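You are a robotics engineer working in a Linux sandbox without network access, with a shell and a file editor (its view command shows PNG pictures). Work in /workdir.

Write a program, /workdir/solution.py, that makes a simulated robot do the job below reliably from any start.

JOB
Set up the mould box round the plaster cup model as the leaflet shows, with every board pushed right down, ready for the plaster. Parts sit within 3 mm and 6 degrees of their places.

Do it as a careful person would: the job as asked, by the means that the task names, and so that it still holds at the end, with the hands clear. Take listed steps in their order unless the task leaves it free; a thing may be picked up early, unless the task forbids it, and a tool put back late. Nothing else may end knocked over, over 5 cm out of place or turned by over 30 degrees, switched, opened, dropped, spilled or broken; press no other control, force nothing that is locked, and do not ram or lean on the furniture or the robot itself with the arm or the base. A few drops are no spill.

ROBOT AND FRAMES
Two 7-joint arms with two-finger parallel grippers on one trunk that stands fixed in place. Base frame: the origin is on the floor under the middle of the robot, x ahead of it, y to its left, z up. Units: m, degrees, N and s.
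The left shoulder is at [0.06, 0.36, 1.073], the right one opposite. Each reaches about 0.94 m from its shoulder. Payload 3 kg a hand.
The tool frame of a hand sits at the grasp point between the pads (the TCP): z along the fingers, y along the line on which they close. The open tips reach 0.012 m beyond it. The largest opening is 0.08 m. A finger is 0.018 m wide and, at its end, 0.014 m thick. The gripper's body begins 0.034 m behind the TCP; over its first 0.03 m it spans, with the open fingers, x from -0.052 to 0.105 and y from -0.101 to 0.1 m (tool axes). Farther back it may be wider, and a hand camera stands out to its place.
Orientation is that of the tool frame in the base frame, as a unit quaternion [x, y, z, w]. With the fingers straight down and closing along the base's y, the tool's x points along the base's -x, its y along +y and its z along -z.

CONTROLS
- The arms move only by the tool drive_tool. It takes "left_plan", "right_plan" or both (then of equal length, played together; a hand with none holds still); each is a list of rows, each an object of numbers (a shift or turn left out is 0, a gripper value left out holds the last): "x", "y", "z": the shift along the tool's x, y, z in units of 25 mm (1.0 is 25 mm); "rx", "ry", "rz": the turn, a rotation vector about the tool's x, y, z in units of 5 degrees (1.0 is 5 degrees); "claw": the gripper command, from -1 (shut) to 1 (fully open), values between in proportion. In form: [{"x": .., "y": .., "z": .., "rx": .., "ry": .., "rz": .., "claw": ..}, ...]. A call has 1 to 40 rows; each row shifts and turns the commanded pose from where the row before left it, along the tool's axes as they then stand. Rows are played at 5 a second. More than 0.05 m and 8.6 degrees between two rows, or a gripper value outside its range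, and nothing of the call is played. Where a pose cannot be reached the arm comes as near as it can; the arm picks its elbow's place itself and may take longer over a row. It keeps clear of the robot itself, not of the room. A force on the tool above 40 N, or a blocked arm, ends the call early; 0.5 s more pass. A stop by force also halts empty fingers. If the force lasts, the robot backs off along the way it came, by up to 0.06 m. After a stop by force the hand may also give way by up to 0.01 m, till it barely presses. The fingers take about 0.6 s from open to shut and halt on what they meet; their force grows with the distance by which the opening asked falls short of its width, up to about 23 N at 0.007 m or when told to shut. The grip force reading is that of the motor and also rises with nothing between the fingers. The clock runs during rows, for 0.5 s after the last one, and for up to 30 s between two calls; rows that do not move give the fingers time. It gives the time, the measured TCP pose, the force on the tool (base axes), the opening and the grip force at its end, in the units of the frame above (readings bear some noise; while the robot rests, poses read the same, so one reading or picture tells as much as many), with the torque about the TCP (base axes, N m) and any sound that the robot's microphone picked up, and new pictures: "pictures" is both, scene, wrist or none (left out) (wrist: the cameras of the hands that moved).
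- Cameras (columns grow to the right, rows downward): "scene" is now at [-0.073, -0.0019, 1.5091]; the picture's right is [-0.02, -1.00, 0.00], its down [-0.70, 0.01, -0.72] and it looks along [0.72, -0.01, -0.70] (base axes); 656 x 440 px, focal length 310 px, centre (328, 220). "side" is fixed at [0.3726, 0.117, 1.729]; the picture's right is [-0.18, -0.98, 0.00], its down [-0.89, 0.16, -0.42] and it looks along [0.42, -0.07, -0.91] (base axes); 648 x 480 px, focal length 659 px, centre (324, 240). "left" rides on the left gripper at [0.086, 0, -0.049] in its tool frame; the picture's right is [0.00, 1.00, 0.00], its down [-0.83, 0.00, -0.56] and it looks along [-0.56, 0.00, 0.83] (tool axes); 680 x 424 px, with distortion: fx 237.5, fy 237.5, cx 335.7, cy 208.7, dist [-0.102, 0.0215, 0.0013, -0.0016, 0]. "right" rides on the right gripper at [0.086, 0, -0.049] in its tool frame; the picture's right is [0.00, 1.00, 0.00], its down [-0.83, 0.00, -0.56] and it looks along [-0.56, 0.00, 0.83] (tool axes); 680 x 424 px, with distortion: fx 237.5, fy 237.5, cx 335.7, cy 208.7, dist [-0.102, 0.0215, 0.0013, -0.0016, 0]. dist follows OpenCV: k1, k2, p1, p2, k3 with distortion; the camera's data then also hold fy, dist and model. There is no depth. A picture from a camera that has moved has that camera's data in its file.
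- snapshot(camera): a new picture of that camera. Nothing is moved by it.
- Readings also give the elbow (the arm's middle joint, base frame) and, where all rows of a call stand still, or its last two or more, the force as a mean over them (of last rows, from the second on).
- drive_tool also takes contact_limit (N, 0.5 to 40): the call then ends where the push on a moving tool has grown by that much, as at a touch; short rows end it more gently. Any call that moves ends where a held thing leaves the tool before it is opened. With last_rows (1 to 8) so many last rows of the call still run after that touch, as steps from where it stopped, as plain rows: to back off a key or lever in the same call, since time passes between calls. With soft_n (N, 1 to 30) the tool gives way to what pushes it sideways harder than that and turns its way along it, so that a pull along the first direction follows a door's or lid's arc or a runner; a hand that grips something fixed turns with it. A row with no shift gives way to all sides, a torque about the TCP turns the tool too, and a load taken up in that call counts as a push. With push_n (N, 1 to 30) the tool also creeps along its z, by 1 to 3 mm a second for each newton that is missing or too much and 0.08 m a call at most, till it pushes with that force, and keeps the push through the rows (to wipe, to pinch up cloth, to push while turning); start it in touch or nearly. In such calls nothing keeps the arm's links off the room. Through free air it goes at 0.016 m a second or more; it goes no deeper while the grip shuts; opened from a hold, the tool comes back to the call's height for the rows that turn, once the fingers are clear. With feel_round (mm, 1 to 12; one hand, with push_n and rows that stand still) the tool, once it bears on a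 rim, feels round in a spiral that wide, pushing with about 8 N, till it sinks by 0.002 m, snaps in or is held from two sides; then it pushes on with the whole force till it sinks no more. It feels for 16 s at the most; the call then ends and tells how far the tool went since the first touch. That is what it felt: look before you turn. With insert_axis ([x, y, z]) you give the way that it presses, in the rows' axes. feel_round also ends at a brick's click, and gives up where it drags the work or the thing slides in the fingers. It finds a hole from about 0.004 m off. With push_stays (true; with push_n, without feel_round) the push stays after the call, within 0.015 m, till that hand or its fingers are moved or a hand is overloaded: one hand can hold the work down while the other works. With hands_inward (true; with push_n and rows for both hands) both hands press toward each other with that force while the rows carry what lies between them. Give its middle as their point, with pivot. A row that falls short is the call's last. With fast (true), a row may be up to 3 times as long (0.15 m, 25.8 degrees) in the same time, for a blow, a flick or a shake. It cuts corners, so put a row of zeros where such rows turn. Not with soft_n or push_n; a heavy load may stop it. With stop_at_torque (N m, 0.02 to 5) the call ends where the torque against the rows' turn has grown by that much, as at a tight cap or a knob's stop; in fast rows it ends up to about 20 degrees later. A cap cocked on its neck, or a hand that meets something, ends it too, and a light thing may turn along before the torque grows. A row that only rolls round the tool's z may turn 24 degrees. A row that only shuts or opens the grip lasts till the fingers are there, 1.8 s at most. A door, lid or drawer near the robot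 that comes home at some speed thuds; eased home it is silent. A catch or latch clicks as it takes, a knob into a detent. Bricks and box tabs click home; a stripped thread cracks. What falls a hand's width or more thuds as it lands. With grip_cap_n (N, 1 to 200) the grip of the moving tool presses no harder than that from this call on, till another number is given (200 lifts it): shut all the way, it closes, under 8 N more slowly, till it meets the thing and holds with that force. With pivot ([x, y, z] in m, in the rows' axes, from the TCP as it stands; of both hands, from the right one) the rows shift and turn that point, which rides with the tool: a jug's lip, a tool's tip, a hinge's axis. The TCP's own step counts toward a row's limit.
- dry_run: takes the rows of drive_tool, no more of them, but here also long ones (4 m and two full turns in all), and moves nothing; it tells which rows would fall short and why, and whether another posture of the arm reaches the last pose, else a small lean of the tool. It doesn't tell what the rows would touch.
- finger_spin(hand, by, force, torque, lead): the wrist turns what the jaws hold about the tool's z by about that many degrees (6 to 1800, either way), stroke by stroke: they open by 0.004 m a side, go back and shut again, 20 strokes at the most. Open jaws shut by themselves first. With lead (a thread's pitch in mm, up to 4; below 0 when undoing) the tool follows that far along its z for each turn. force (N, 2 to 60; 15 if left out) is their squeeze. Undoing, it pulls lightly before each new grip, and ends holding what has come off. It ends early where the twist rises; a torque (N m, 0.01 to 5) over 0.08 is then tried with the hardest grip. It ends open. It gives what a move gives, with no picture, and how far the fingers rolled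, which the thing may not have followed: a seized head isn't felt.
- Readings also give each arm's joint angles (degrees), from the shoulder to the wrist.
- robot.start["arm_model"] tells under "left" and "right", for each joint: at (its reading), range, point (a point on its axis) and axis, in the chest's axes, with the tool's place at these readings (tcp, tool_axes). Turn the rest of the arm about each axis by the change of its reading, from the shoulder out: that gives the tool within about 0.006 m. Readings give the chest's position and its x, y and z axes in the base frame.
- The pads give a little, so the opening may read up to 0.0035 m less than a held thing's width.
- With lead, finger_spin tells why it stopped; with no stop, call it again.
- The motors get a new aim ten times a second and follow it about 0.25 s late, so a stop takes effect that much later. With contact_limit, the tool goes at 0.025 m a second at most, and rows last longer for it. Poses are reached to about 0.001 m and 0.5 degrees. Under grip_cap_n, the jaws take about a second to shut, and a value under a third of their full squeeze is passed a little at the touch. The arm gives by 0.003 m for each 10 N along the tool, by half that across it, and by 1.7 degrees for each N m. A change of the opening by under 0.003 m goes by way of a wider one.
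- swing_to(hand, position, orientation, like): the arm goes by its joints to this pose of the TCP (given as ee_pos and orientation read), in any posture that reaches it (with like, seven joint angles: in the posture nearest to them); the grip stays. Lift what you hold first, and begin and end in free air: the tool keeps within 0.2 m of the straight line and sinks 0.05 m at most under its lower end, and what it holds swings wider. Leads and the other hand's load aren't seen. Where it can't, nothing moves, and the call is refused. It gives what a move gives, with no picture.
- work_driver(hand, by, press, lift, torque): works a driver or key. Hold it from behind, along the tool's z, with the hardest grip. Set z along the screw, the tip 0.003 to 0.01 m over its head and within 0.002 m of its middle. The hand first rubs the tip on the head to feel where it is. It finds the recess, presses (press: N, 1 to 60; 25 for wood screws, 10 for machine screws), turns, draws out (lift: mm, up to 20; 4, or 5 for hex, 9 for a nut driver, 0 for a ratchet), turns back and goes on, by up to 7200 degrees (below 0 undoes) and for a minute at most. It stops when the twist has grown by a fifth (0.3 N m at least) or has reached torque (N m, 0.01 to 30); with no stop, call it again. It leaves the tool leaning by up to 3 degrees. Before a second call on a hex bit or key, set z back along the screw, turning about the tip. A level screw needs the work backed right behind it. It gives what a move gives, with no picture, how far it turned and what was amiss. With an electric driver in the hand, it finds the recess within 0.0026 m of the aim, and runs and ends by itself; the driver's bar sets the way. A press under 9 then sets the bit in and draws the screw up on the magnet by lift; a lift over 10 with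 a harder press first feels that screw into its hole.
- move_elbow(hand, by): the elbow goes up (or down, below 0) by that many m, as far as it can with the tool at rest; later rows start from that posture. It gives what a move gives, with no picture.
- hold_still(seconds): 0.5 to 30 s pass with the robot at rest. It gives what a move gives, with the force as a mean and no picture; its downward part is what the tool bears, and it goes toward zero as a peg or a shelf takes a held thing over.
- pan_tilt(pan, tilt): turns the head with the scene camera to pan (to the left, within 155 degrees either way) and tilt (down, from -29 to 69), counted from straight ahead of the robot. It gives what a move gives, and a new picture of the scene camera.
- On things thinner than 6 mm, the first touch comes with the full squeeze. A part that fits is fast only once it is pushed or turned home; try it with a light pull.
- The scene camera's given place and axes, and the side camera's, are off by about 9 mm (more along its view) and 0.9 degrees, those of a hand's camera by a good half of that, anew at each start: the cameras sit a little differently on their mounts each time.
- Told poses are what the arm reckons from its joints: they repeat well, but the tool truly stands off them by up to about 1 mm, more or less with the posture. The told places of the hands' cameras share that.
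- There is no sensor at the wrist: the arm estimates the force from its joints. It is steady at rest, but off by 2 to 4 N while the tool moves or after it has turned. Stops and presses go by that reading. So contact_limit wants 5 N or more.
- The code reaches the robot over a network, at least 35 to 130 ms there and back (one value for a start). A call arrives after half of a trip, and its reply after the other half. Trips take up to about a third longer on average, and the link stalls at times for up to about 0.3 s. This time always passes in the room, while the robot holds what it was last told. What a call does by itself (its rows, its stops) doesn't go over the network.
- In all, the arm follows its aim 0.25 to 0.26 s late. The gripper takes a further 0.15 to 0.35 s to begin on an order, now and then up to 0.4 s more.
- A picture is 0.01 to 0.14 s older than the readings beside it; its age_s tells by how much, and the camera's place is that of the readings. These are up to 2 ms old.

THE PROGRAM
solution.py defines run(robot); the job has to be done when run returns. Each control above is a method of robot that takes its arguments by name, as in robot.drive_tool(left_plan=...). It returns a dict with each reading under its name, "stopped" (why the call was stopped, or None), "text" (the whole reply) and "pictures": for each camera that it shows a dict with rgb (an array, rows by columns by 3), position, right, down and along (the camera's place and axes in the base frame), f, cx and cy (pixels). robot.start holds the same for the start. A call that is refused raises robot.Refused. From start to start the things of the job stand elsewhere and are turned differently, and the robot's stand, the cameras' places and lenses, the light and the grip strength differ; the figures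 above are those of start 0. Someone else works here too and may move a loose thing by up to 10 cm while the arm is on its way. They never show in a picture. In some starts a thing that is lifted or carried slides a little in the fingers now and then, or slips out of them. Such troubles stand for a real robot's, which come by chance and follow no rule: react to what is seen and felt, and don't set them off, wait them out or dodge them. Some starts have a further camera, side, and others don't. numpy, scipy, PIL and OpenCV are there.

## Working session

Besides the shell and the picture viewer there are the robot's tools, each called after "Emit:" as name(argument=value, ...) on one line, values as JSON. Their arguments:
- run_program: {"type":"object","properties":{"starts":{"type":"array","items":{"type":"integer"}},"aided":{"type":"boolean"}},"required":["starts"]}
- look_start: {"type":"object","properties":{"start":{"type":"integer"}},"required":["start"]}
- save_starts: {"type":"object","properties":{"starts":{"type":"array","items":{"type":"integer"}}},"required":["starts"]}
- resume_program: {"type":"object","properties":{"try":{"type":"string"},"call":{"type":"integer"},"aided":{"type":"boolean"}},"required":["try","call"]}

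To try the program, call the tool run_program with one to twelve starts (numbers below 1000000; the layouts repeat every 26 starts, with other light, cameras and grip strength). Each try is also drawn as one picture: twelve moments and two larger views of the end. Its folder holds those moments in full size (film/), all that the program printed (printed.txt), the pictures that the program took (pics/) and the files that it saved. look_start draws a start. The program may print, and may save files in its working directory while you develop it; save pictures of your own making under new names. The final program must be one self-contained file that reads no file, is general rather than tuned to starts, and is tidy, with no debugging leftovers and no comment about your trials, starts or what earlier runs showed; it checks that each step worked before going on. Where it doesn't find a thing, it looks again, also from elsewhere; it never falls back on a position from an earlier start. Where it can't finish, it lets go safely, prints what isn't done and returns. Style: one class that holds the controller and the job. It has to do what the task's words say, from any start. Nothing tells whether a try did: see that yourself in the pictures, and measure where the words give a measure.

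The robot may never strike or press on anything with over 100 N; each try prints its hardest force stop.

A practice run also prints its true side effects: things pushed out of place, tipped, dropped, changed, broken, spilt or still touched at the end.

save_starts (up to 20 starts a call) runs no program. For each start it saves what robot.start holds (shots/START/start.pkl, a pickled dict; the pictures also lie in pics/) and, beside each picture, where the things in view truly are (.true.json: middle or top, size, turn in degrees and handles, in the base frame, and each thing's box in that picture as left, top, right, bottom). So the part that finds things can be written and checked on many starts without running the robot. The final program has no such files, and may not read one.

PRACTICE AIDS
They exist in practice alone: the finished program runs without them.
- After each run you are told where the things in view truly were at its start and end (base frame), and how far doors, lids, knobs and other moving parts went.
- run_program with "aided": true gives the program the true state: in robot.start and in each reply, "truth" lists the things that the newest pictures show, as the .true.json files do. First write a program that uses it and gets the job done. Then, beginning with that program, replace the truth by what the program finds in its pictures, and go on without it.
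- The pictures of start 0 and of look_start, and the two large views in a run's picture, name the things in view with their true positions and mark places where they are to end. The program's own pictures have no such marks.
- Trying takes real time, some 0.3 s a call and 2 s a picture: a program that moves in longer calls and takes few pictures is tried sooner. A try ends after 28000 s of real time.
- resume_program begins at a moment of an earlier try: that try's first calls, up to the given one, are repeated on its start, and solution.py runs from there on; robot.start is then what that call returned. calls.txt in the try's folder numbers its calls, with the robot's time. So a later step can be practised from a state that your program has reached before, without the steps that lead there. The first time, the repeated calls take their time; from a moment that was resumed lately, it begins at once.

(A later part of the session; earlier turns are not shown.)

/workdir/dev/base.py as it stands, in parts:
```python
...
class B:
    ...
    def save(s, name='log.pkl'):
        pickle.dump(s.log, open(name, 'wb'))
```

View /workdir/runs/004_start8/film.png

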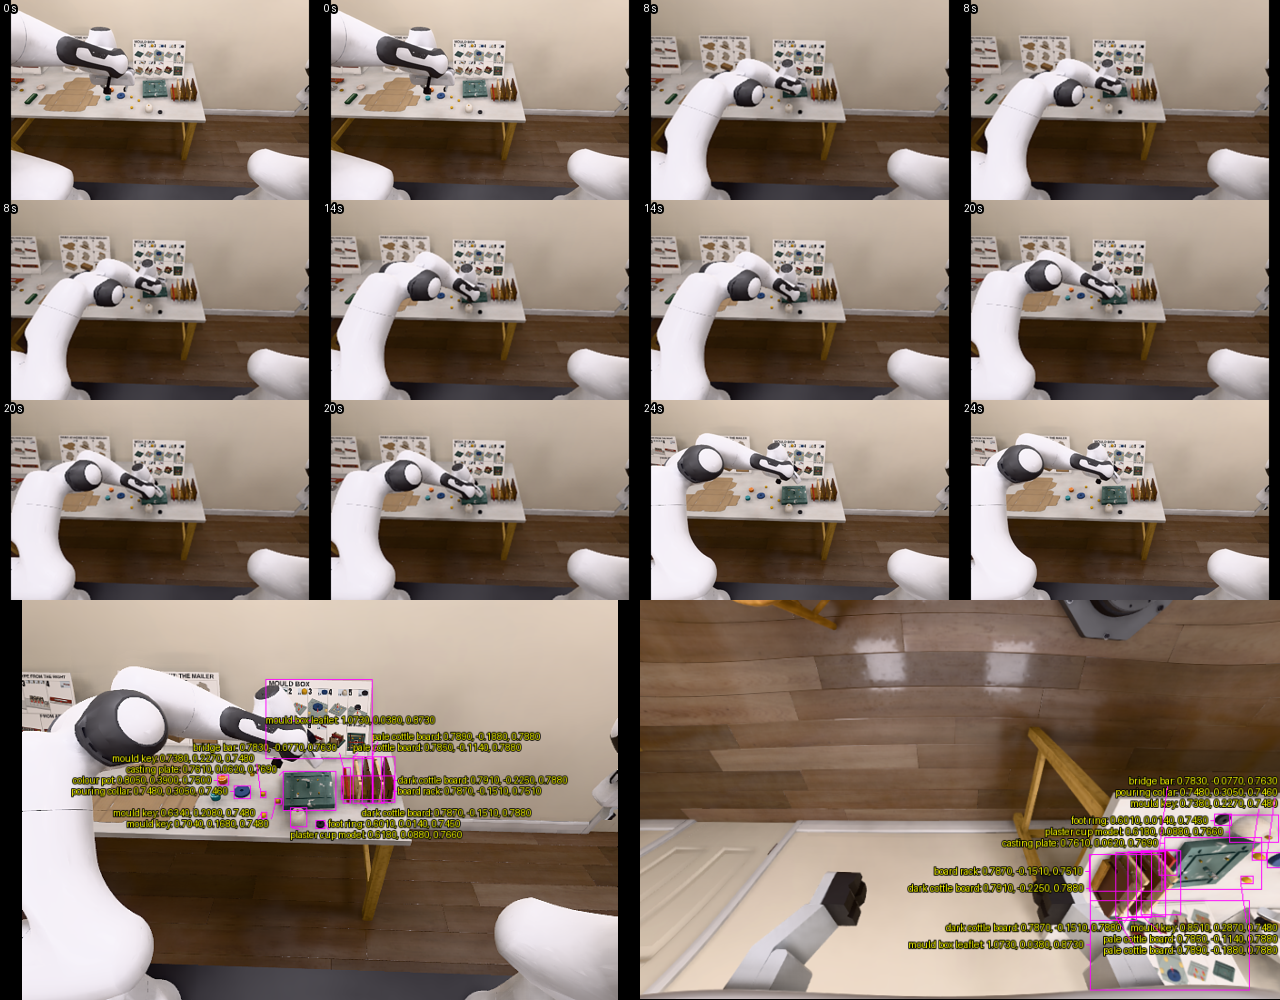

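```bash
cd /workdir; head -c 1500 runs/004_start8/printed.txt
```

```text
{'stopped': None, 'text': 'left hand would fall short: row 1 (row 1: the arm is stretched; short by 0.105 m and 5.0 degrees; no clear posture reaches the last pose from here)', 'left hand would fall short': 'row 1 (row 1: the arm is stretched; short by 0.105 m and 5.0 degrees; no clear posture reaches the last pose from here)', 'truth': [{'name': 'casting plate', 'centre': [0.833, 0.063, 0.769], 'size': [0.18, 0.18, 0.058], 'yaw': -84.0, 'tilt': 0, 'foot_top_z': [0.74, 0.798]}, {'name': 'mould key', 'centre': [0.634, 0.208, 0.748], 'size': [0.019, 0.019, 0.016], 'yaw': -77.0, 'tilt': 0, 'foot_top_z': [0.74, 0.756]}, {'name': 'mould key', 'centre': [0.704, 0.168, 0.748], 'size': [0.019, 0.019, 0.016], 'yaw': -119.0, 'tilt': 0, 'foot_top_z': [0.74, 0.756]}, {'name': 'mould key', 'centre': [0.738, 0.227, 0.748], 'size': [0.019, 0.019, 0.016], 'yaw': -117.0, 'tilt': 0, 'foot_top_z': [0.74, 0.756]}, {'name': 'mould key', 'centre': [0.851, 0.287, 0.748], 'size': [0.019, 0.019, 0.016], 'yaw': -90.0, 'tilt': 0, 'foot_top_z': [0.74, 0.756]}, {'name': 'pouring collar', 'centre': [0.748, 0.305, 0.746], 'size': [0.059, 0.059, 0.012], 'yaw': -122.0, 'tilt': 0, 'foot_top_z': [0.74, 0.752]}, {'name': 'plaster cup model', 'centre': [0.618, 0.088, 0.766], 'size': [0.054, 0.054, 0.052], 'yaw': -111.0, 'tilt': 0, 'foot_top_z': [0.74, 0.792]}, {'name': 'foot ring', 'centre': [0.601, 0.014, 0.745], 'size': [0.03, 0.03, 0.01], 'yaw': -56.0, 'tilt': 0, 'foot_top_z': [0.74, 0.75]}, {'name': 'pale co
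```

```bash
cd /workdir; cat > /tmp/c.py <<'E'
import pickle, numpy as np
from scipy.spatial.transform import Rotation as Rot
np.set_printoptions(precision=4,suppress=True,linewidth=200)
for s in range(0,26,2):
    st=pickle.load(open(f'shots/{s}/start.pkl','rb'))
    for h in ('left','right'):
        p=st['pictures'][h]; R=Rot.from_quat(st[h+'_orientation']).as_matrix()
        print(s,h,R.T@(p['position']-st[h+'_ee_pos']),R.T@p['along'],p['f'],p['fy'],p['cx'],p['cy'],p['dist'],p['rgb'].shape, st[h+'_opening'])
    p=st['pictures']['scene']; print('   scene',p['position'],p['f'],p['rgb'].shape,'dist' in p, list(st['pictures']))
E
python /tmp/c.py
```

```text
0 left [ 0.0852  0.0015 -0.0484] [-0.5622 -0.0012  0.827 ] 237.5 237.5 335.7 208.7 [-0.102   0.0215  0.0013 -0.0016  0.    ] (424, 680, 3) 0.0801
0 right [ 0.086   0.0011 -0.0494] [-0.5631 -0.0004  0.8264] 237.5 237.5 335.7 208.7 [-0.102   0.0215  0.0013 -0.0016  0.    ] (424, 680, 3) 0.0801
   scene [-0.073  -0.0019  1.5091] 309.5 (440, 656, 3) False ['scene', 'right', 'left', 'side']
2 left [ 0.0865 -0.0001 -0.0481] [-0.5623 -0.0011  0.8269] 237.5 237.5 335.7 208.7 [-0.102   0.0215  0.0013 -0.0016  0.    ] (424, 680, 3) 0.0801
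2 right [ 0.0865 -0.0007 -0.0496] [-0.5613 -0.0003  0.8276] 237.5 237.5 335.7 208.7 [-0.102   0.0215  0.0013 -0.0016  0.    ] (424, 680, 3) 0.0801
   scene [-0.0722  0.0044  1.5107] 244.5 (440, 656, 3) False ['scene', 'right', 'left', 'side']
4 left [ 0.0851 -0.0003 -0.0482] [-0.5617  0.0011  0.8273] 237.5 237.5 335.7 208.7 [-0.102   0.0215  0.0013 -0.0016  0.    ] (424, 680, 3) 0.0799
4 right [ 0.0855  0.0002 -0.0497] [-0.5617  0.0017  0.8274] 237.5 237.5 335.7 208.7 [-0.102   0.0215  0.0013 -0.0016  0.    ] (424, 680, 3) 0.0799
   scene [-0.0724  0.0047  1.5103] 248.7 (440, 656, 3) False ['scene', 'right', 'left', 'side']
6 left [ 0.0873 -0.0001 -0.0483] [-0.5627 -0.0006  0.8267] 237.5 237.5 335.7 208.7 [-0.102   0.0215  0.0013 -0.0016  0.    ] (424, 680, 3) 0.08
6 right [ 0.0865 -0.0001 -0.0492] [-0.5618 -0.001   0.8273] 237.5 237.5 335.7 208.7 [-0.102   0.0215  0.0013 -0.0016  0.    ] (424, 680, 3) 0.08
   scene [-0.0728 -0.0004  1.5094] 298.7 (440, 656, 3) False ['scene', 'right', 'left', 'side']
8 left [ 0.0872  0.0009 -0.0481] [-0.5618  0.0019  0.8272] 237.5 237.5 335.7 208.7 [-0.102   0.0215  0.0013 -0.0016  0.    ] (424, 680, 3) 0.08
8 right [ 0.0868  0.0001 -0.0495] [-0.5611  0.0024  0.8277] 237.5 237.5 335.7 208.7 [-0.102   0.0215  0.0013 -0.0016  0.    ] (424, 680, 3) 0.08
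   scene [-0.0721  0.0019  1.5107] 336.2 (440, 656, 3) False ['scene', 'right', 'left', 'side']
10 left [ 0.0869 -0.0008 -0.0486] [-0.5628 -0.0011  0.8266] 237.5 237.5 335.7 208.7 [-0.102   0.0215  0.0013 -0.0016  0.    ] (424, 680, 3) 0.08
10 right [ 0.0866 -0.0006 -0.0494] [-0.5631 -0.0012  0.8264] 237.5 237.5 335.7 208.7 [-0.102   0.0215  0.0013 -0.0016  0.    ] (424, 680, 3) 0.08
   scene [-0.0731 -0.0021  1.5089] 300.2 (440, 656, 3) False ['scene', 'right', 'left', 'side']
12 left [ 0.087  -0.0006 -0.0482] [-0.5614  0.0004  0.8275] 237.5 237.5 335.7 208.7 [-0.102   0.0215  0.0013 -0.0016  0.    ] (424, 680, 3) 0.08
12 right [ 0.0867 -0.0006 -0.0498] [-0.5623  0.0002  0.827 ] 237.5 237.5 335.7 208.7 [-0.102   0.0215  0.0013 -0.0016  0.    ] (424, 680, 3) 0.08
   scene [-0.0743 -0.0055  1.5072] 254.1 (440, 656, 3) False ['scene', 'right', 'left', 'side']
14 left [ 0.085  -0.0004 -0.0481] [-0.5627 -0.0001  0.8267] 237.5 237.5 335.7 208.7 [-0.102   0.0215  0.0013 -0.0016  0.    ] (424, 680, 3) 0.08
14 right [ 0.085   0.0001 -0.0493] [-0.5627  0.0002  0.8266] 237.5 237.5 335.7 208.7 [-0.102   0.0215  0.0013 -0.0016  0.    ] (424, 680, 3) 0.08
   scene [-0.0724  0.0042  1.5102] 273.5 (440, 656, 3) False ['scene', 'right', 'left', 'side']
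16 left [ 0.0871 -0.0002 -0.0484] [-0.5619  0.      0.8272] 237.5 237.5 335.7 208.7 [-0.102   0.0215  0.0013 -0.0016  0.    ] (424, 680, 3) 0.0799
16 right [ 0.0864 -0.0003 -0.0493] [-0.5626 -0.0006  0.8267] 237.5 237.5 335.7 208.7 [-0.102   0.0215  0.0013 -0.0016  0.    ] (424, 680, 3) 0.0799
   scene [-0.073   0.0006  1.5092] 247.4 (440, 656, 3) False ['scene', 'right', 'left', 'side']
18 left [ 0.0864  0.0013 -0.0482] [-0.5615  0.0003  0.8275] 237.5 237.5 335.7 208.7 [-0.102   0.0215  0.0013 -0.0016  0.    ] (424, 680, 3) 0.08
18 right [ 0.0863  0.0006 -0.0496] [-0.5616  0.      0.8274] 237.5 237.5 335.7 208.7 [-0.102   0.0215  0.0013 -0.0016  0.    ] (424, 680, 3) 0.08
   scene [-0.0777 -0.0086  1.5024] 293.7 (440, 656, 3) False ['scene', 'right', 'left', 'side']
20 left [ 0.0856  0.0013 -0.048 ] [-0.5611 -0.0007  0.8277] 237.5 237.5 335.7 208.7 [-0.102   0.0215  0.0013 -0.0016  0.    ] (424, 680, 3) 0.0801
20 right [ 0.0861  0.0008 -0.0496] [-0.5609 -0.0006  0.8279] 237.5 237.5 335.7 208.7 [-0.102   0.0215  0.0013 -0.0016  0.    ] (424, 680, 3) 0.0801
   scene [-0.0723  0.0054  1.5105] 280.4 (440, 656, 3) False ['scene', 'right', 'left', 'side']
22 left [ 0.0847  0.0001 -0.0481] [-0.5629  0.0009  0.8266] 237.5 237.5 335.7 208.7 [-0.102   0.0215  0.0013 -0.0016  0.    ] (424, 680, 3) 0.0801
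22 right [ 0.0853  0.0005 -0.0496] [-0.5621  0.001   0.827 ] 237.5 237.5 335.7 208.7 [-0.102   0.0215  0.0013 -0.0016  0.    ] (424, 680, 3) 0.0801
   scene [-0.0743 -0.005   1.5071] 296.8 (440, 656, 3) False ['scene', 'right', 'left', 'side']
24 left [ 0.0851  0.0003 -0.0482] [-0.5619 -0.0011  0.8272] 237.5 237.5 335.7 208.7 [-0.102   0.0215  0.0013 -0.0016  0.    ] (424, 680, 3) 0.0799
24 right [ 0.0855  0.0007 -0.0493] [-0.5623 -0.002   0.827 ] 237.5 237.5 335.7 208.7 [-0.102   0.0215  0.0013 -0.0016  0.    ] (424, 680, 3) 0.0799
   scene [-0.0725  0.0024  1.51  ] 278.6 (440, 656, 3) False ['scene', 'right', 'left', 'side']
```

```bash
cd /workdir; cat > dev/vis0.py <<'E'
import pickle, numpy as np, cv2
from scipy.spatial.transform import Rotation as Rot
from scipy.optimize import least_squares
from scipy.ndimage import map_coordinates, gaussian_filter
np.set_printoptions(precision=4,suppress=True,linewidth=200)
class V:
    def __init__(s,e):
        p=e['pic']; s.rgb=p['rgb']; s.img=p['rgb'].astype(np.float32); s.c=np.array(p['position']); 
        s.R=Rot.from_matrix(np.c_[p['right'],p['down'],p['along']]).as_matrix(); s.p=p; s.cam=e['cam']; s.st=e['state']; s.tag=e['tag']
    def pose(s,cal):
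        return s.c+s.R@cal[:3], s.R@Rot.from_rotvec(cal[3:]).as_matrix()
    def proj(s,P,cal):
        c,R=s.pose(cal); q=(P-c)@R; x=q[...,0]/q[...,2]; y=q[...,1]/q[...,2]
        k1,k2,p1,p2,k3=s.p.get('dist',np.zeros(5)); r=x*x+y*y; d=1+r*(k1+r*(k2+r*k3))
        return np.stack([s.p['f']*(x*d+2*p1*x*y+p2*(r+2*x*x))+s.p['cx'], s.p['f']*(y*d+p1*(r+2*y*y)+2*p2*x*y)+s.p['cy']],-1)
    def plane(s,o,u,v,n,m,res,cal):
        a,b=np.meshgrid((np.arange(n)-(n-1)/2)*res,(np.arange(m)-(m-1)/2)*res)
        P=o+a[...,None]*u+b[...,None]*v
        uv=s.proj(P,cal).astype(np.float32)
        return cv2.remap(s.rgb,uv[...,0],uv[...,1],cv2.INTER_CUBIC)
def load(path): return [V(e) for e in pickle.load(open(path,'rb'))]
E
cat > /tmp/c.py <<'E'
import sys; sys.path.insert(0,'dev')
from vis0 import *
from PIL import Image
vs=load('runs/003_start0/log.pkl')
for i,v in enumerate(vs):
    h=v.cam; R=Rot.from_quat(v.st[h+'_orientation']).as_matrix()
    print(i,v.tag,h,R.T@(v.c-v.st[h+'_ee_pos']),R.T@v.R[:,2],v.p['age_s'])
a=np.radians(-1); u=np.array([np.sin(a),-np.cos(a),0]); w=-np.array([np.cos(a),np.sin(a),0])
ims=[vs[i].plane(np.array([.782,.047,.76]),u,w,800,800,0.00025,np.zeros(6)) for i in (3,4,6,8)]
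for im in ims:
    im[::40,::2]=(255,0,255); im[::2,::40]=(255,0,255)
Image.fromarray(np.vstack([np.hstack(ims[:2]),np.hstack(ims[2:])])).save('/tmp/a.png')
E
python /tmp/c.py
```

```text
0 leaflet left [ 0.0853  0.001  -0.048 ] [-0.5635 -0.0003  0.8261] 0.038
1 leaflet left [ 0.0857  0.0011 -0.0478] [-0.5638 -0.0012  0.8259] 0.046
2 leaflet left [ 0.0853  0.0014 -0.0477] [-0.5625 -0.0013  0.8268] 0.03
3 plate left [ 0.0854  0.001  -0.0478] [-0.5625 -0.0012  0.8268] 0.045
4 plate left [ 0.0848  0.0001 -0.048 ] [-0.5629  0.0007  0.8265] 0.026
5 plate left [ 0.0867  0.0014 -0.0482] [-0.5634 -0.0007  0.8262] 0.026
6 plate left [ 0.0861  0.0014 -0.0475] [-0.5625 -0.0008  0.8268] 0.03
7 plate left [ 0.0853  0.0011 -0.0481] [-0.5628 -0.0018  0.8266] 0.05
8 plate left [ 0.0872  0.0002 -0.0483] [-0.5635  0.0027  0.8261] 0.027
9 rack left [ 0.0872  0.001  -0.0478] [-0.5637 -0.0004  0.826 ] 0.044
10 rack left [ 0.0876  0.0014 -0.0487] [-0.5633 -0.0013  0.8262] 0.049
11 keys left [ 0.0855  0.0012 -0.0481] [-0.5635 -0.0011  0.8261] 0.041
12 collar left [ 0.0853  0.0009 -0.048 ] [-0.5636 -0.0016  0.826 ] 0.029
13 cup left [ 0.0851  0.0011 -0.0483] [-0.5622 -0.001   0.827 ] 0.046
14 cup left [ 0.0854  0.0012 -0.0479] [-0.5625  0.0003  0.8268] 0.051
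15 rack right [ 0.0859  0.0006 -0.0494] [-0.563  -0.0002  0.8265] 0.02
16 rack right [ 0.0857  0.0008 -0.0495] [-0.5629 -0.0004  0.8265] 0.026
17 rack right [ 0.085  -0.0002 -0.0492] [-0.5614 -0.0015  0.8276] 0.028
18 rack right [ 0.0853 -0.0001 -0.0492] [-0.5614 -0.0014  0.8275] 0.043
```

View /tmp/a.png

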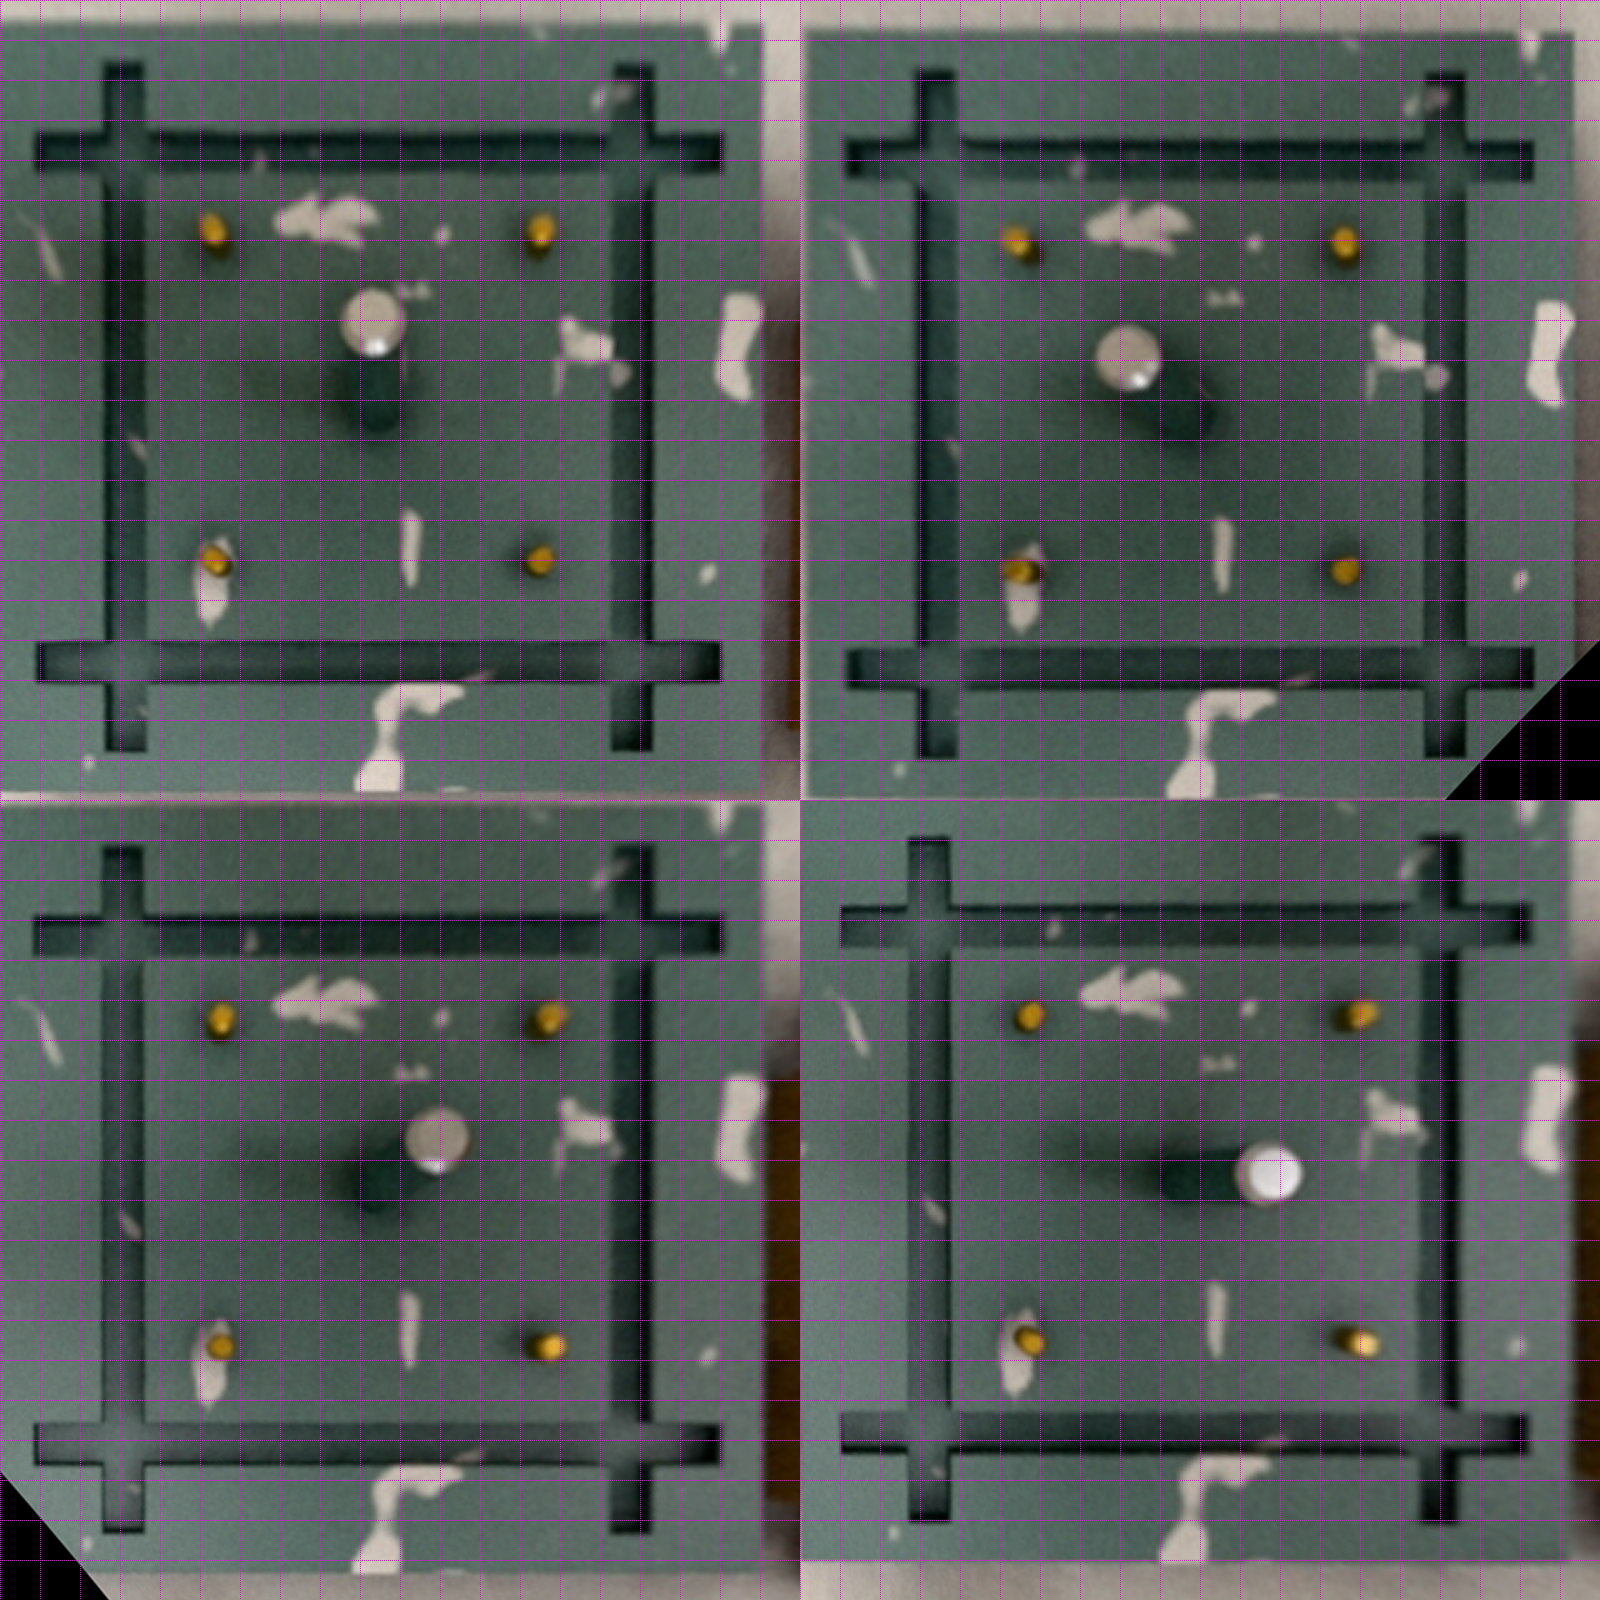

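```bash
cd /workdir; cat > dev/ba0.py <<'E'
import sys; sys.path.insert(0,'dev')
from vis0 import *
from PIL import Image
vs=load('runs/003_start0/log.pkl')
vs=[vs[i] for i in (3,4,5,6,7,8,9,10,11)]
USE_TCP=len(sys.argv)>1
if USE_TCP:
  for v in vs:
    R=v.R@(Rot.from_quat(vs[0].st['left_orientation']).as_matrix().T@vs[0].R).T
    v.c=np.array(v.st['left_ee_pos'])+R@np.array([.0863,0,-.048])
def model(g):
    H,C,W,L=g
    P=[];N=[];K=[]
    for k in range(4):
        Rk=Rot.from_euler('z',90*k,degrees=True).as_matrix()
        def add(p,n,kind): P.append(Rk@np.array([p[0],p[1],0.]));N.append(Rk@np.array([n[0],n[1],0.]));K.append(kind)
        for t in np.linspace(-.085,.085,30): add((H,t),(1,0),0)
        for t in list(np.linspace(-.05,.05,24))+[-.076,-.072,-.068,.068,.072,.076]:
            add((C+W/2,t),(1,0),1); add((C-W/2,t),(-1,0),1)
        for t in (-.002,0,.002):
            add((L,C+t),(1,0),2); add((L,-C+t),(1,0),2)
    return np.array(P),np.array(N),np.array(K)
def world(x,P):
    R=Rot.from_euler('z',x[3]).as_matrix(); return P@R.T+x[:3]
x=np.r_[.782,.047,.77,np.radians(-1),np.zeros(6),.0595,.0098,.0803]
def unpack(x): return x[:4],x[4:10],(0.09,*x[10:13])
for it,rng in enumerate((14,10,6,4,3,3,2.5)):
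    pl,cal,g=unpack(x); P,N,K=model(g); obs=[]
    for v in vs:
        Pw=world(pl,P); T=np.cross([0,0,1],N)
        uv=v.proj(Pw,cal); t=v.proj(world(pl,P+1e-4*T),cal)-uv; n0=v.proj(world(pl,P+1e-4*N),cal)-uv
        t/=np.linalg.norm(t,axis=1)[:,None]; n=np.c_[t[:,1],-t[:,0]]; n*=np.sign((n*n0).sum(1))[:,None]
        G=gaussian_filter(np.log(v.img[...,1]+15),0.7) if it>1 else gaussian_filter(np.log(v.img[...,1]+15),1.5)
        s=np.arange(-rng,rng+.01,.25)
        pr=sum(map_coordinates(G,[(uv[:,1,None]+s*n[:,1,None]+o*t[:,1,None]),(uv[:,0,None]+s*n[:,0,None]+o*t[:,0,None])],order=3,mode='nearest') for o in (-1,0,1))/3
        d=np.gradient(pr,axis=1)*4; j=d.argmax(1); a=d.max(1)
        c,R=v.pose(cal); q=(Pw-c)@R
        facing=((c-Pw)*(N@Rot.from_euler('z',pl[3]).as_matrix().T)).sum(1)>0
        ok=(j>0)&(j<len(s)-1)&(a>.03)&(uv[:,0]>5)&(uv[:,0]<675)&(uv[:,1]>5)&(uv[:,1]<285)&(q[:,2]>.3*np.linalg.norm(q,axis=1))&~((K==0)&facing)
        if it<2: ok&=K==0
        jj=np.clip(j,1,len(s)-2); i=np.arange(len(j)); den=d[i,jj-1]-2*d[i,jj]+d[i,jj+1]
        off=s[jj]+.25*.5*(d[i,jj-1]-d[i,jj+1])/np.minimum(den,-1e-9)
        obs.append((ok,uv+n*off[:,None],n))
    def res(x,split=False):
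        pl,cal,g=unpack(x); P,N,K=model(g); Pw=world(pl,P)
        r=[((v.proj(Pw[ok],cal)-tg[ok])*n[ok]).sum(1) for v,(ok,tg,n) in zip(vs,obs)]
        if split: return r
        return np.concatenate(r+[cal[:3]/.005*.3,cal[3:]/.01*.3,(x[10:]-[.0595,.0098,.0803])*10])
    x=least_squares(res,x,loss='cauchy',f_scale=max(.4,rng/8),x_scale=1e-3).x
    print(it,x[:3],np.degrees(x[3]),x[4:7]*1000,np.degrees(x[7:10]),x[10:]*1000,[f'{np.median(abs(r)):.2f}/{len(r)}' for r in res(x,True) if len(r)])
np.save('/tmp/x0.npy',x)
pl,cal,g=unpack(x); P,N,K=model(g); Pw=world(pl,P)
for v,(ok,tg,n) in zip(vs,obs):
    f=lambda d:((v.proj(Pw[ok]+[d[0],d[1],d[2]],cal)-tg[ok])*n[ok]).sum(1)
    r=least_squares(f,np.zeros(3),loss='cauchy',f_scale=.4,x_scale=1e-3); print(r.x*1000,np.median(abs(r.fun)),[np.median(r.fun[K[ok]==k]).round(2) for k in range(3)])
E
python dev/ba0.py; python dev/ba0.py tcp 2>&1 | tail -10
```

```text
0 [0.7814 0.0463 0.7855] -0.7173680696015985 [-8.0021 11.9897 -9.7931] [-0.0344  0.7349  0.0151] [59.5  9.8 80.3] ['0.97/75', '0.59/88', '1.90/80', '0.82/74', '0.74/36', '0.79/86', '0.79/57', '1.21/34']
1 [0.783  0.0479 0.7975] -0.8683136816009976 [ -4.7444  22.9663 -17.6869] [ 0.4447  0.1273 -0.0391] [59.5  9.8 80.3] ['0.52/86', '0.28/89', '0.23/66', '2.22/54', '0.25/48', '0.31/81', '0.40/50', '1.44/37']
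2 [0.7831 0.0483 0.7628] -0.963174784332882 [-3.7732  3.2785 11.1122] [ 0.3282 -0.0412 -0.0486] [59.4591  9.7695 80.299 ] ['0.23/357', '0.18/339', '0.32/342', '0.28/341', '0.22/242', '0.25/351', '0.16/189', '4.78/66', '0.33/57']
3 [0.7831 0.0483 0.7624] -0.9534730791629417 [-3.7447  3.0712 11.4152] [ 0.3361 -0.0448 -0.0578] [59.4685  9.753  80.3094] ['0.21/353', '0.17/353', '0.31/342', '0.27/338', '0.21/237', '0.21/338', '0.15/186', '0.17/115', '0.37/59']
4 [0.7831 0.0483 0.7624] -0.9445296847871997 [-3.7428  3.0679 11.4134] [ 0.3356 -0.0419 -0.0658] [59.469   9.7497 80.3072] ['0.20/352', '0.17/352', '0.31/335', '0.26/329', '0.21/234', '0.21/338', '0.15/185', '0.17/113', '0.37/59']
5 [0.7831 0.0483 0.7624] -0.9445047664316312 [-3.7426  3.0668 11.4151] [ 0.3357 -0.0419 -0.0658] [59.469   9.75   80.3073] ['0.21/352', '0.17/352', '0.31/335', '0.26/329', '0.21/234', '0.21/338', '0.15/185', '0.17/114', '0.37/59']
6 [0.7831 0.0483 0.7624] -0.9449684375921831 [-3.7497  3.0645 11.4161] [ 0.3347 -0.0405 -0.0643] [59.4684  9.75   80.3062] ['0.20/351', '0.17/349', '0.31/333', '0.26/329', '0.21/235', '0.21/336', '0.15/183', '0.17/114', '0.36/59']
[-0.1284 -0.0681 -0.1657] 0.15510790063391858 [np.float64(0.05), np.float64(0.06), np.float64(0.04)]
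[ 0.1449  0.0405 -0.1561] 0.1463604893630186 [np.float64(0.08), np.float64(0.08), np.float64(-0.01)]
[ 0.2791  0.0875 -0.012 ] 0.19453687569244998 [np.float64(-0.0), np.float64(0.08), np.float64(0.01)]
[ 0.0633 -0.0415 -0.3078] 0.21006936791859593 [np.float64(0.05), np.float64(0.07), np.float64(0.0)]
[-0.0625  0.1018  0.1138] 0.13688748180066065 [np.float64(0.07), np.float64(0.06), np.float64(-0.18)]
[-0.1124 -0.0057  0.0133] 0.16996466275909577 [np.float64(0.01), np.float64(0.01), np.float64(-0.02)]
[ 0.045  -0.1242 -0.1699] 0.11585713357554063 [np.float64(-0.03), np.float64(-0.01), np.float64(-0.11)]
[-0.0193  0.0606  0.1399] 0.14598878410990074 [np.float64(0.13), np.float64(0.03), np.float64(-0.11)]
[0.3421 0.3829 0.5325] 0.14394757604261477 [np.float64(nan), np.float64(-0.01), np.float64(-0.04)]
6 [0.7793 0.0441 0.7861] -1.2284937954050983 [-6.9061 14.1485 -9.7438] [ 0.2899 -0.0625  0.2386] [59.4625  9.7627 80.3086] ['0.19/351', '1.03/167', '1.27/211', '0.45/230', '0.23/236', '0.24/240', '0.20/119', '0.66/39', '0.16/58']
[0.0273 0.0764 0.0804] 0.15924117850054953 [np.float64(0.01), np.float64(0.08), np.float64(0.04)]
[-1.3555 -0.8863  0.0877] 0.1841491838112494 [np.float64(-0.04), np.float64(0.13), np.float64(-0.0)]
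[-1.0627 -2.3175 -0.1115] 0.19152768911358797 [np.float64(0.05), np.float64(0.09), np.float64(0.13)]
[0.1859 2.3314 0.5597] 0.2293307809563968 [np.float64(-0.01), np.float64(0.13), np.float64(0.04)]
[0.0271 0.0901 0.017 ] 0.17108250235642453 [np.float64(0.07), np.float64(0.07), np.float64(-0.14)]
[ 0.0047 -0.3563 -0.3335] 0.18051445608864647 [np.float64(0.01), np.float64(0.06), np.float64(0.11)]
[-0.0053  0.2088 -0.0975] 0.196574000704044 [np.float64(-0.13), np.float64(-0.05), np.float64(0.57)]
[ 0.3413 -0.486  -0.2586] 0.4594518423464753 [np.float64(-0.23), np.float64(0.48), np.float64(0.02)]
[-0.0107 -0.0092  0.0308] 0.1673830770098098 [np.float64(nan), np.float64(-0.01), np.float64(-0.06)]
numpy/_core/fromnumeric.py:3860: RuntimeWarning: Mean of empty slice.
  return _methods._mean(a, axis=axis, dtype=dtype,
numpy/_core/_methods.py:144: RuntimeWarning: invalid value encountered in scalar divide
  ret = ret.dtype.type(ret / rcount)
```

```bash
cd /workdir; sed -i 's/^x=np.r_\[.782.*/x=np.r_[.783,.048,.7624,np.radians(-1),-.0037,.003,.0114,.006,0,0,.0595,.0098,.0803]/; s/(14,10,6,4,3,3,2.5)/(6,6,6,4,3,3,2.5)/' dev/ba0.py; python dev/ba0.py tcp 2>/dev/null | tail -10 | cut -c1-150;  python dev/ba0.py 2>/dev/null >/dev/null
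cat > /tmp/c.py <<'E'
import sys; sys.path.insert(0,'dev')
from vis0 import *
from PIL import Image
vs=load('runs/003_start0/log.pkl')
x=np.load('/tmp/x0.npy'); cal=x[4:10]
R=Rot.from_euler('z',x[3]).as_matrix()
ex,ey,ez=R.T
def grid(im,step):
    h,w=im.shape[:2]; im[(h//2)%step::step,::3]=(255,0,255); im[::3,(w//2)%step::step]=(255,0,255); return im
c=x[:3]
ims=[]
# spindle plane (y-z) seen from front
for i in (14,7,12,11):
    v=vs[i]; d=c-v.pose(cal)[0]; d[2]=0; d/=np.linalg.norm(d); u=np.cross(d,[0,0,1])
    ims.append(grid(v.plane(np.r_[c[:2],.77],u,-ez,450,400,0.0002,cal),50))
r2=[grid(vs[14].plane(np.r_[c[:2],.75]-ex*.09,-ey,-ez,900,400,0.0002,cal),50)]
p=c+R@np.array([-.0375,.0375,0])
v=vs[11]; d=p-v.pose(cal)[0]; d[2]=0; d/=np.linalg.norm(d); u=np.cross(d,[0,0,1])
r2.append(grid(v.plane(np.r_[p[:2],.77],u,-ez,450,400,0.0001,cal),50))
v=vs[14]; d=p-v.pose(cal)[0]; d[2]=0; d/=np.linalg.norm(d); u=np.cross(d,[0,0,1])
r2.append(grid(v.plane(np.r_[p[:2],.77],u,-ez,450,400,0.0001,cal),50))
Image.fromarray(np.vstack([np.hstack(ims),np.hstack(r2)])).save('/tmp/a.png')
E
python /tmp/c.py
```

```text
6 [0.7823 0.0472 0.7638] -1.161770363546798 [-3.4764  4.1769 10.3197] [ 0.354  -0.1587  0.1082] [59.4631  9.7502 80.2974] ['0.15/351', '0.18/349', '0.
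[-0.0389 -0.042   0.0343] 0.1484585935779786 [np.float64(0.06), np.float64(0.06), np.float64(0.04)]
[ 0.1559  0.0306 -0.1719] 0.1451860511383763 [np.float64(0.07), np.float64(0.09), np.float64(-0.02)]
[ 0.0684 -0.0263 -0.2078] 0.1971233274258406 [np.float64(0.01), np.float64(0.1), np.float64(0.02)]
[-0.1446  0.0052  0.2341] 0.20346163856320026 [np.float64(0.07), np.float64(0.08), np.float64(-0.01)]
[-0.079   0.151   0.0082] 0.13591958330421056 [np.float64(0.07), np.float64(0.07), np.float64(-0.19)]
[ 0.0705 -0.0621 -0.3568] 0.16814719164105893 [np.float64(0.03), np.float64(0.0), np.float64(0.0)]
[ 0.0433 -0.1801 -0.0651] 0.11961905657333151 [np.float64(-0.03), np.float64(0.0), np.float64(-0.1)]
[-0.0113  0.0275  0.034 ] 0.1387732570737536 [np.float64(0.16), np.float64(0.03), np.float64(-0.12)]
[0.0284 0.2503 0.3896] 0.11809834079539525 [np.float64(nan), np.float64(0.01), np.float64(-0.03)]
```

View /tmp/a.png

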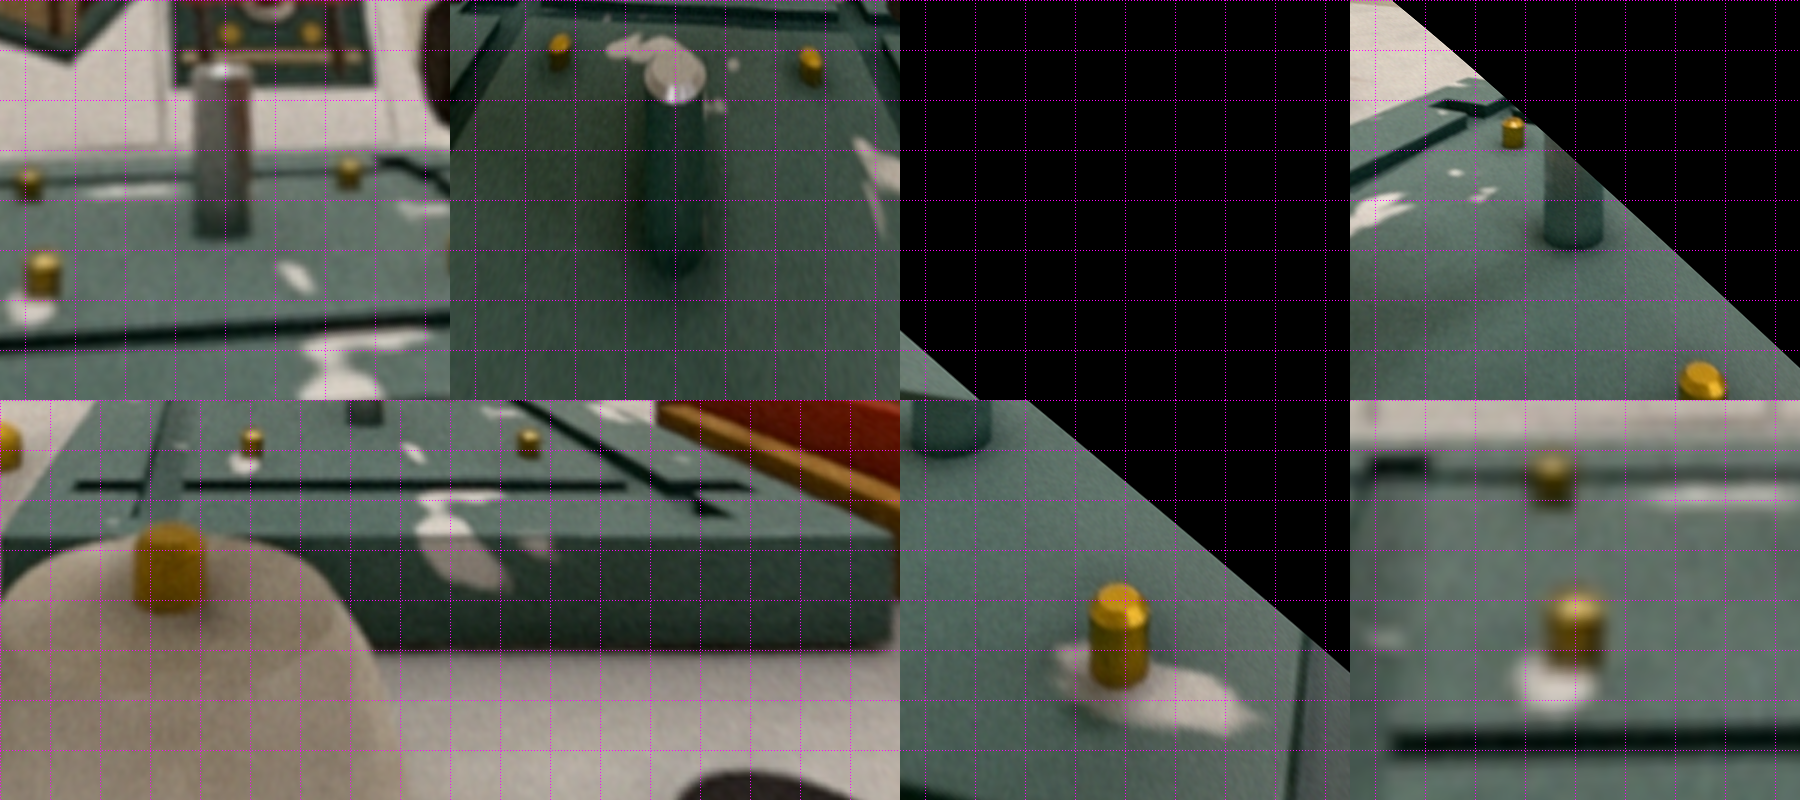

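```bash
cd /workdir; python dev/ba0.py tcp 2>/dev/null >/dev/null
cat > /tmp/c.py <<'E'
import sys; sys.path.insert(0,'dev')
from vis0 import *
from PIL import Image
vs=load('runs/003_start0/log.pkl')
v0=vs[3]; M=(Rot.from_quat(v0.st['left_orientation']).as_matrix().T@v0.R).T
for v in vs[:15]:
    v.c=np.array(v.st['left_ee_pos'])+v.R@M@np.array([.0863,0,-.048])
x=np.load('/tmp/x0.npy'); cal=x[4:10]
ez=np.array([0,0,1.])
def grid(im,step):
    h,w=im.shape[:2]; im[(h//2)%step::step,::3]=(255,0,255); im[::3,(w//2)%step::step]=(255,0,255); return im
def side(i,c,n,m,res):
    v=vs[i]; c=np.array(c); d=c-v.pose(cal)[0]; d[2]=0; d/=np.linalg.norm(d); u=np.cross(d,[0,0,1])
    return grid(v.plane(c,u,-ez,n,m,res,cal),50)
a=np.radians(-2); u=np.array([np.cos(a),np.sin(a),0]); n=np.array([-np.sin(a),np.cos(a),0])
r1=[grid(vs[10].plane(np.array([.758,-.115,.79])+n*.0045,u,-ez,900,600,0.0002,cal),50),
    grid(vs[10].plane(np.array([.759,-.078,.77])+n*.0045,u,-ez,900,600,0.0002,cal),50)]
r2=[side(14,[.622,.101,.77],600,600,.00012),side(14,[.647,.167,.75],300,600,.0001),side(14,[.761,.305,.75],450,600,.0002),side(14,[.63,.023,.75],450,600,.0001)]
def top(i,c,n,res): return grid(vs[i].plane(np.array(c),np.array([0,-1.,0]),np.array([-1.,0,0]),n,450,res,cal),50)
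r3=[top(12,[.761,.305,.752],450,.0002),top(9,[.63,.023,.75],450,.0001),top(13,[.622,.101,.784],450,.0002),side(11,[.78,.175,.75],450,450,.0001)]
Image.fromarray(np.vstack([np.hstack(r1),np.hstack(r2),np.hstack(r3)])).save('/tmp/a.png')
E
python /tmp/c.py
```

```text
(no output)
```

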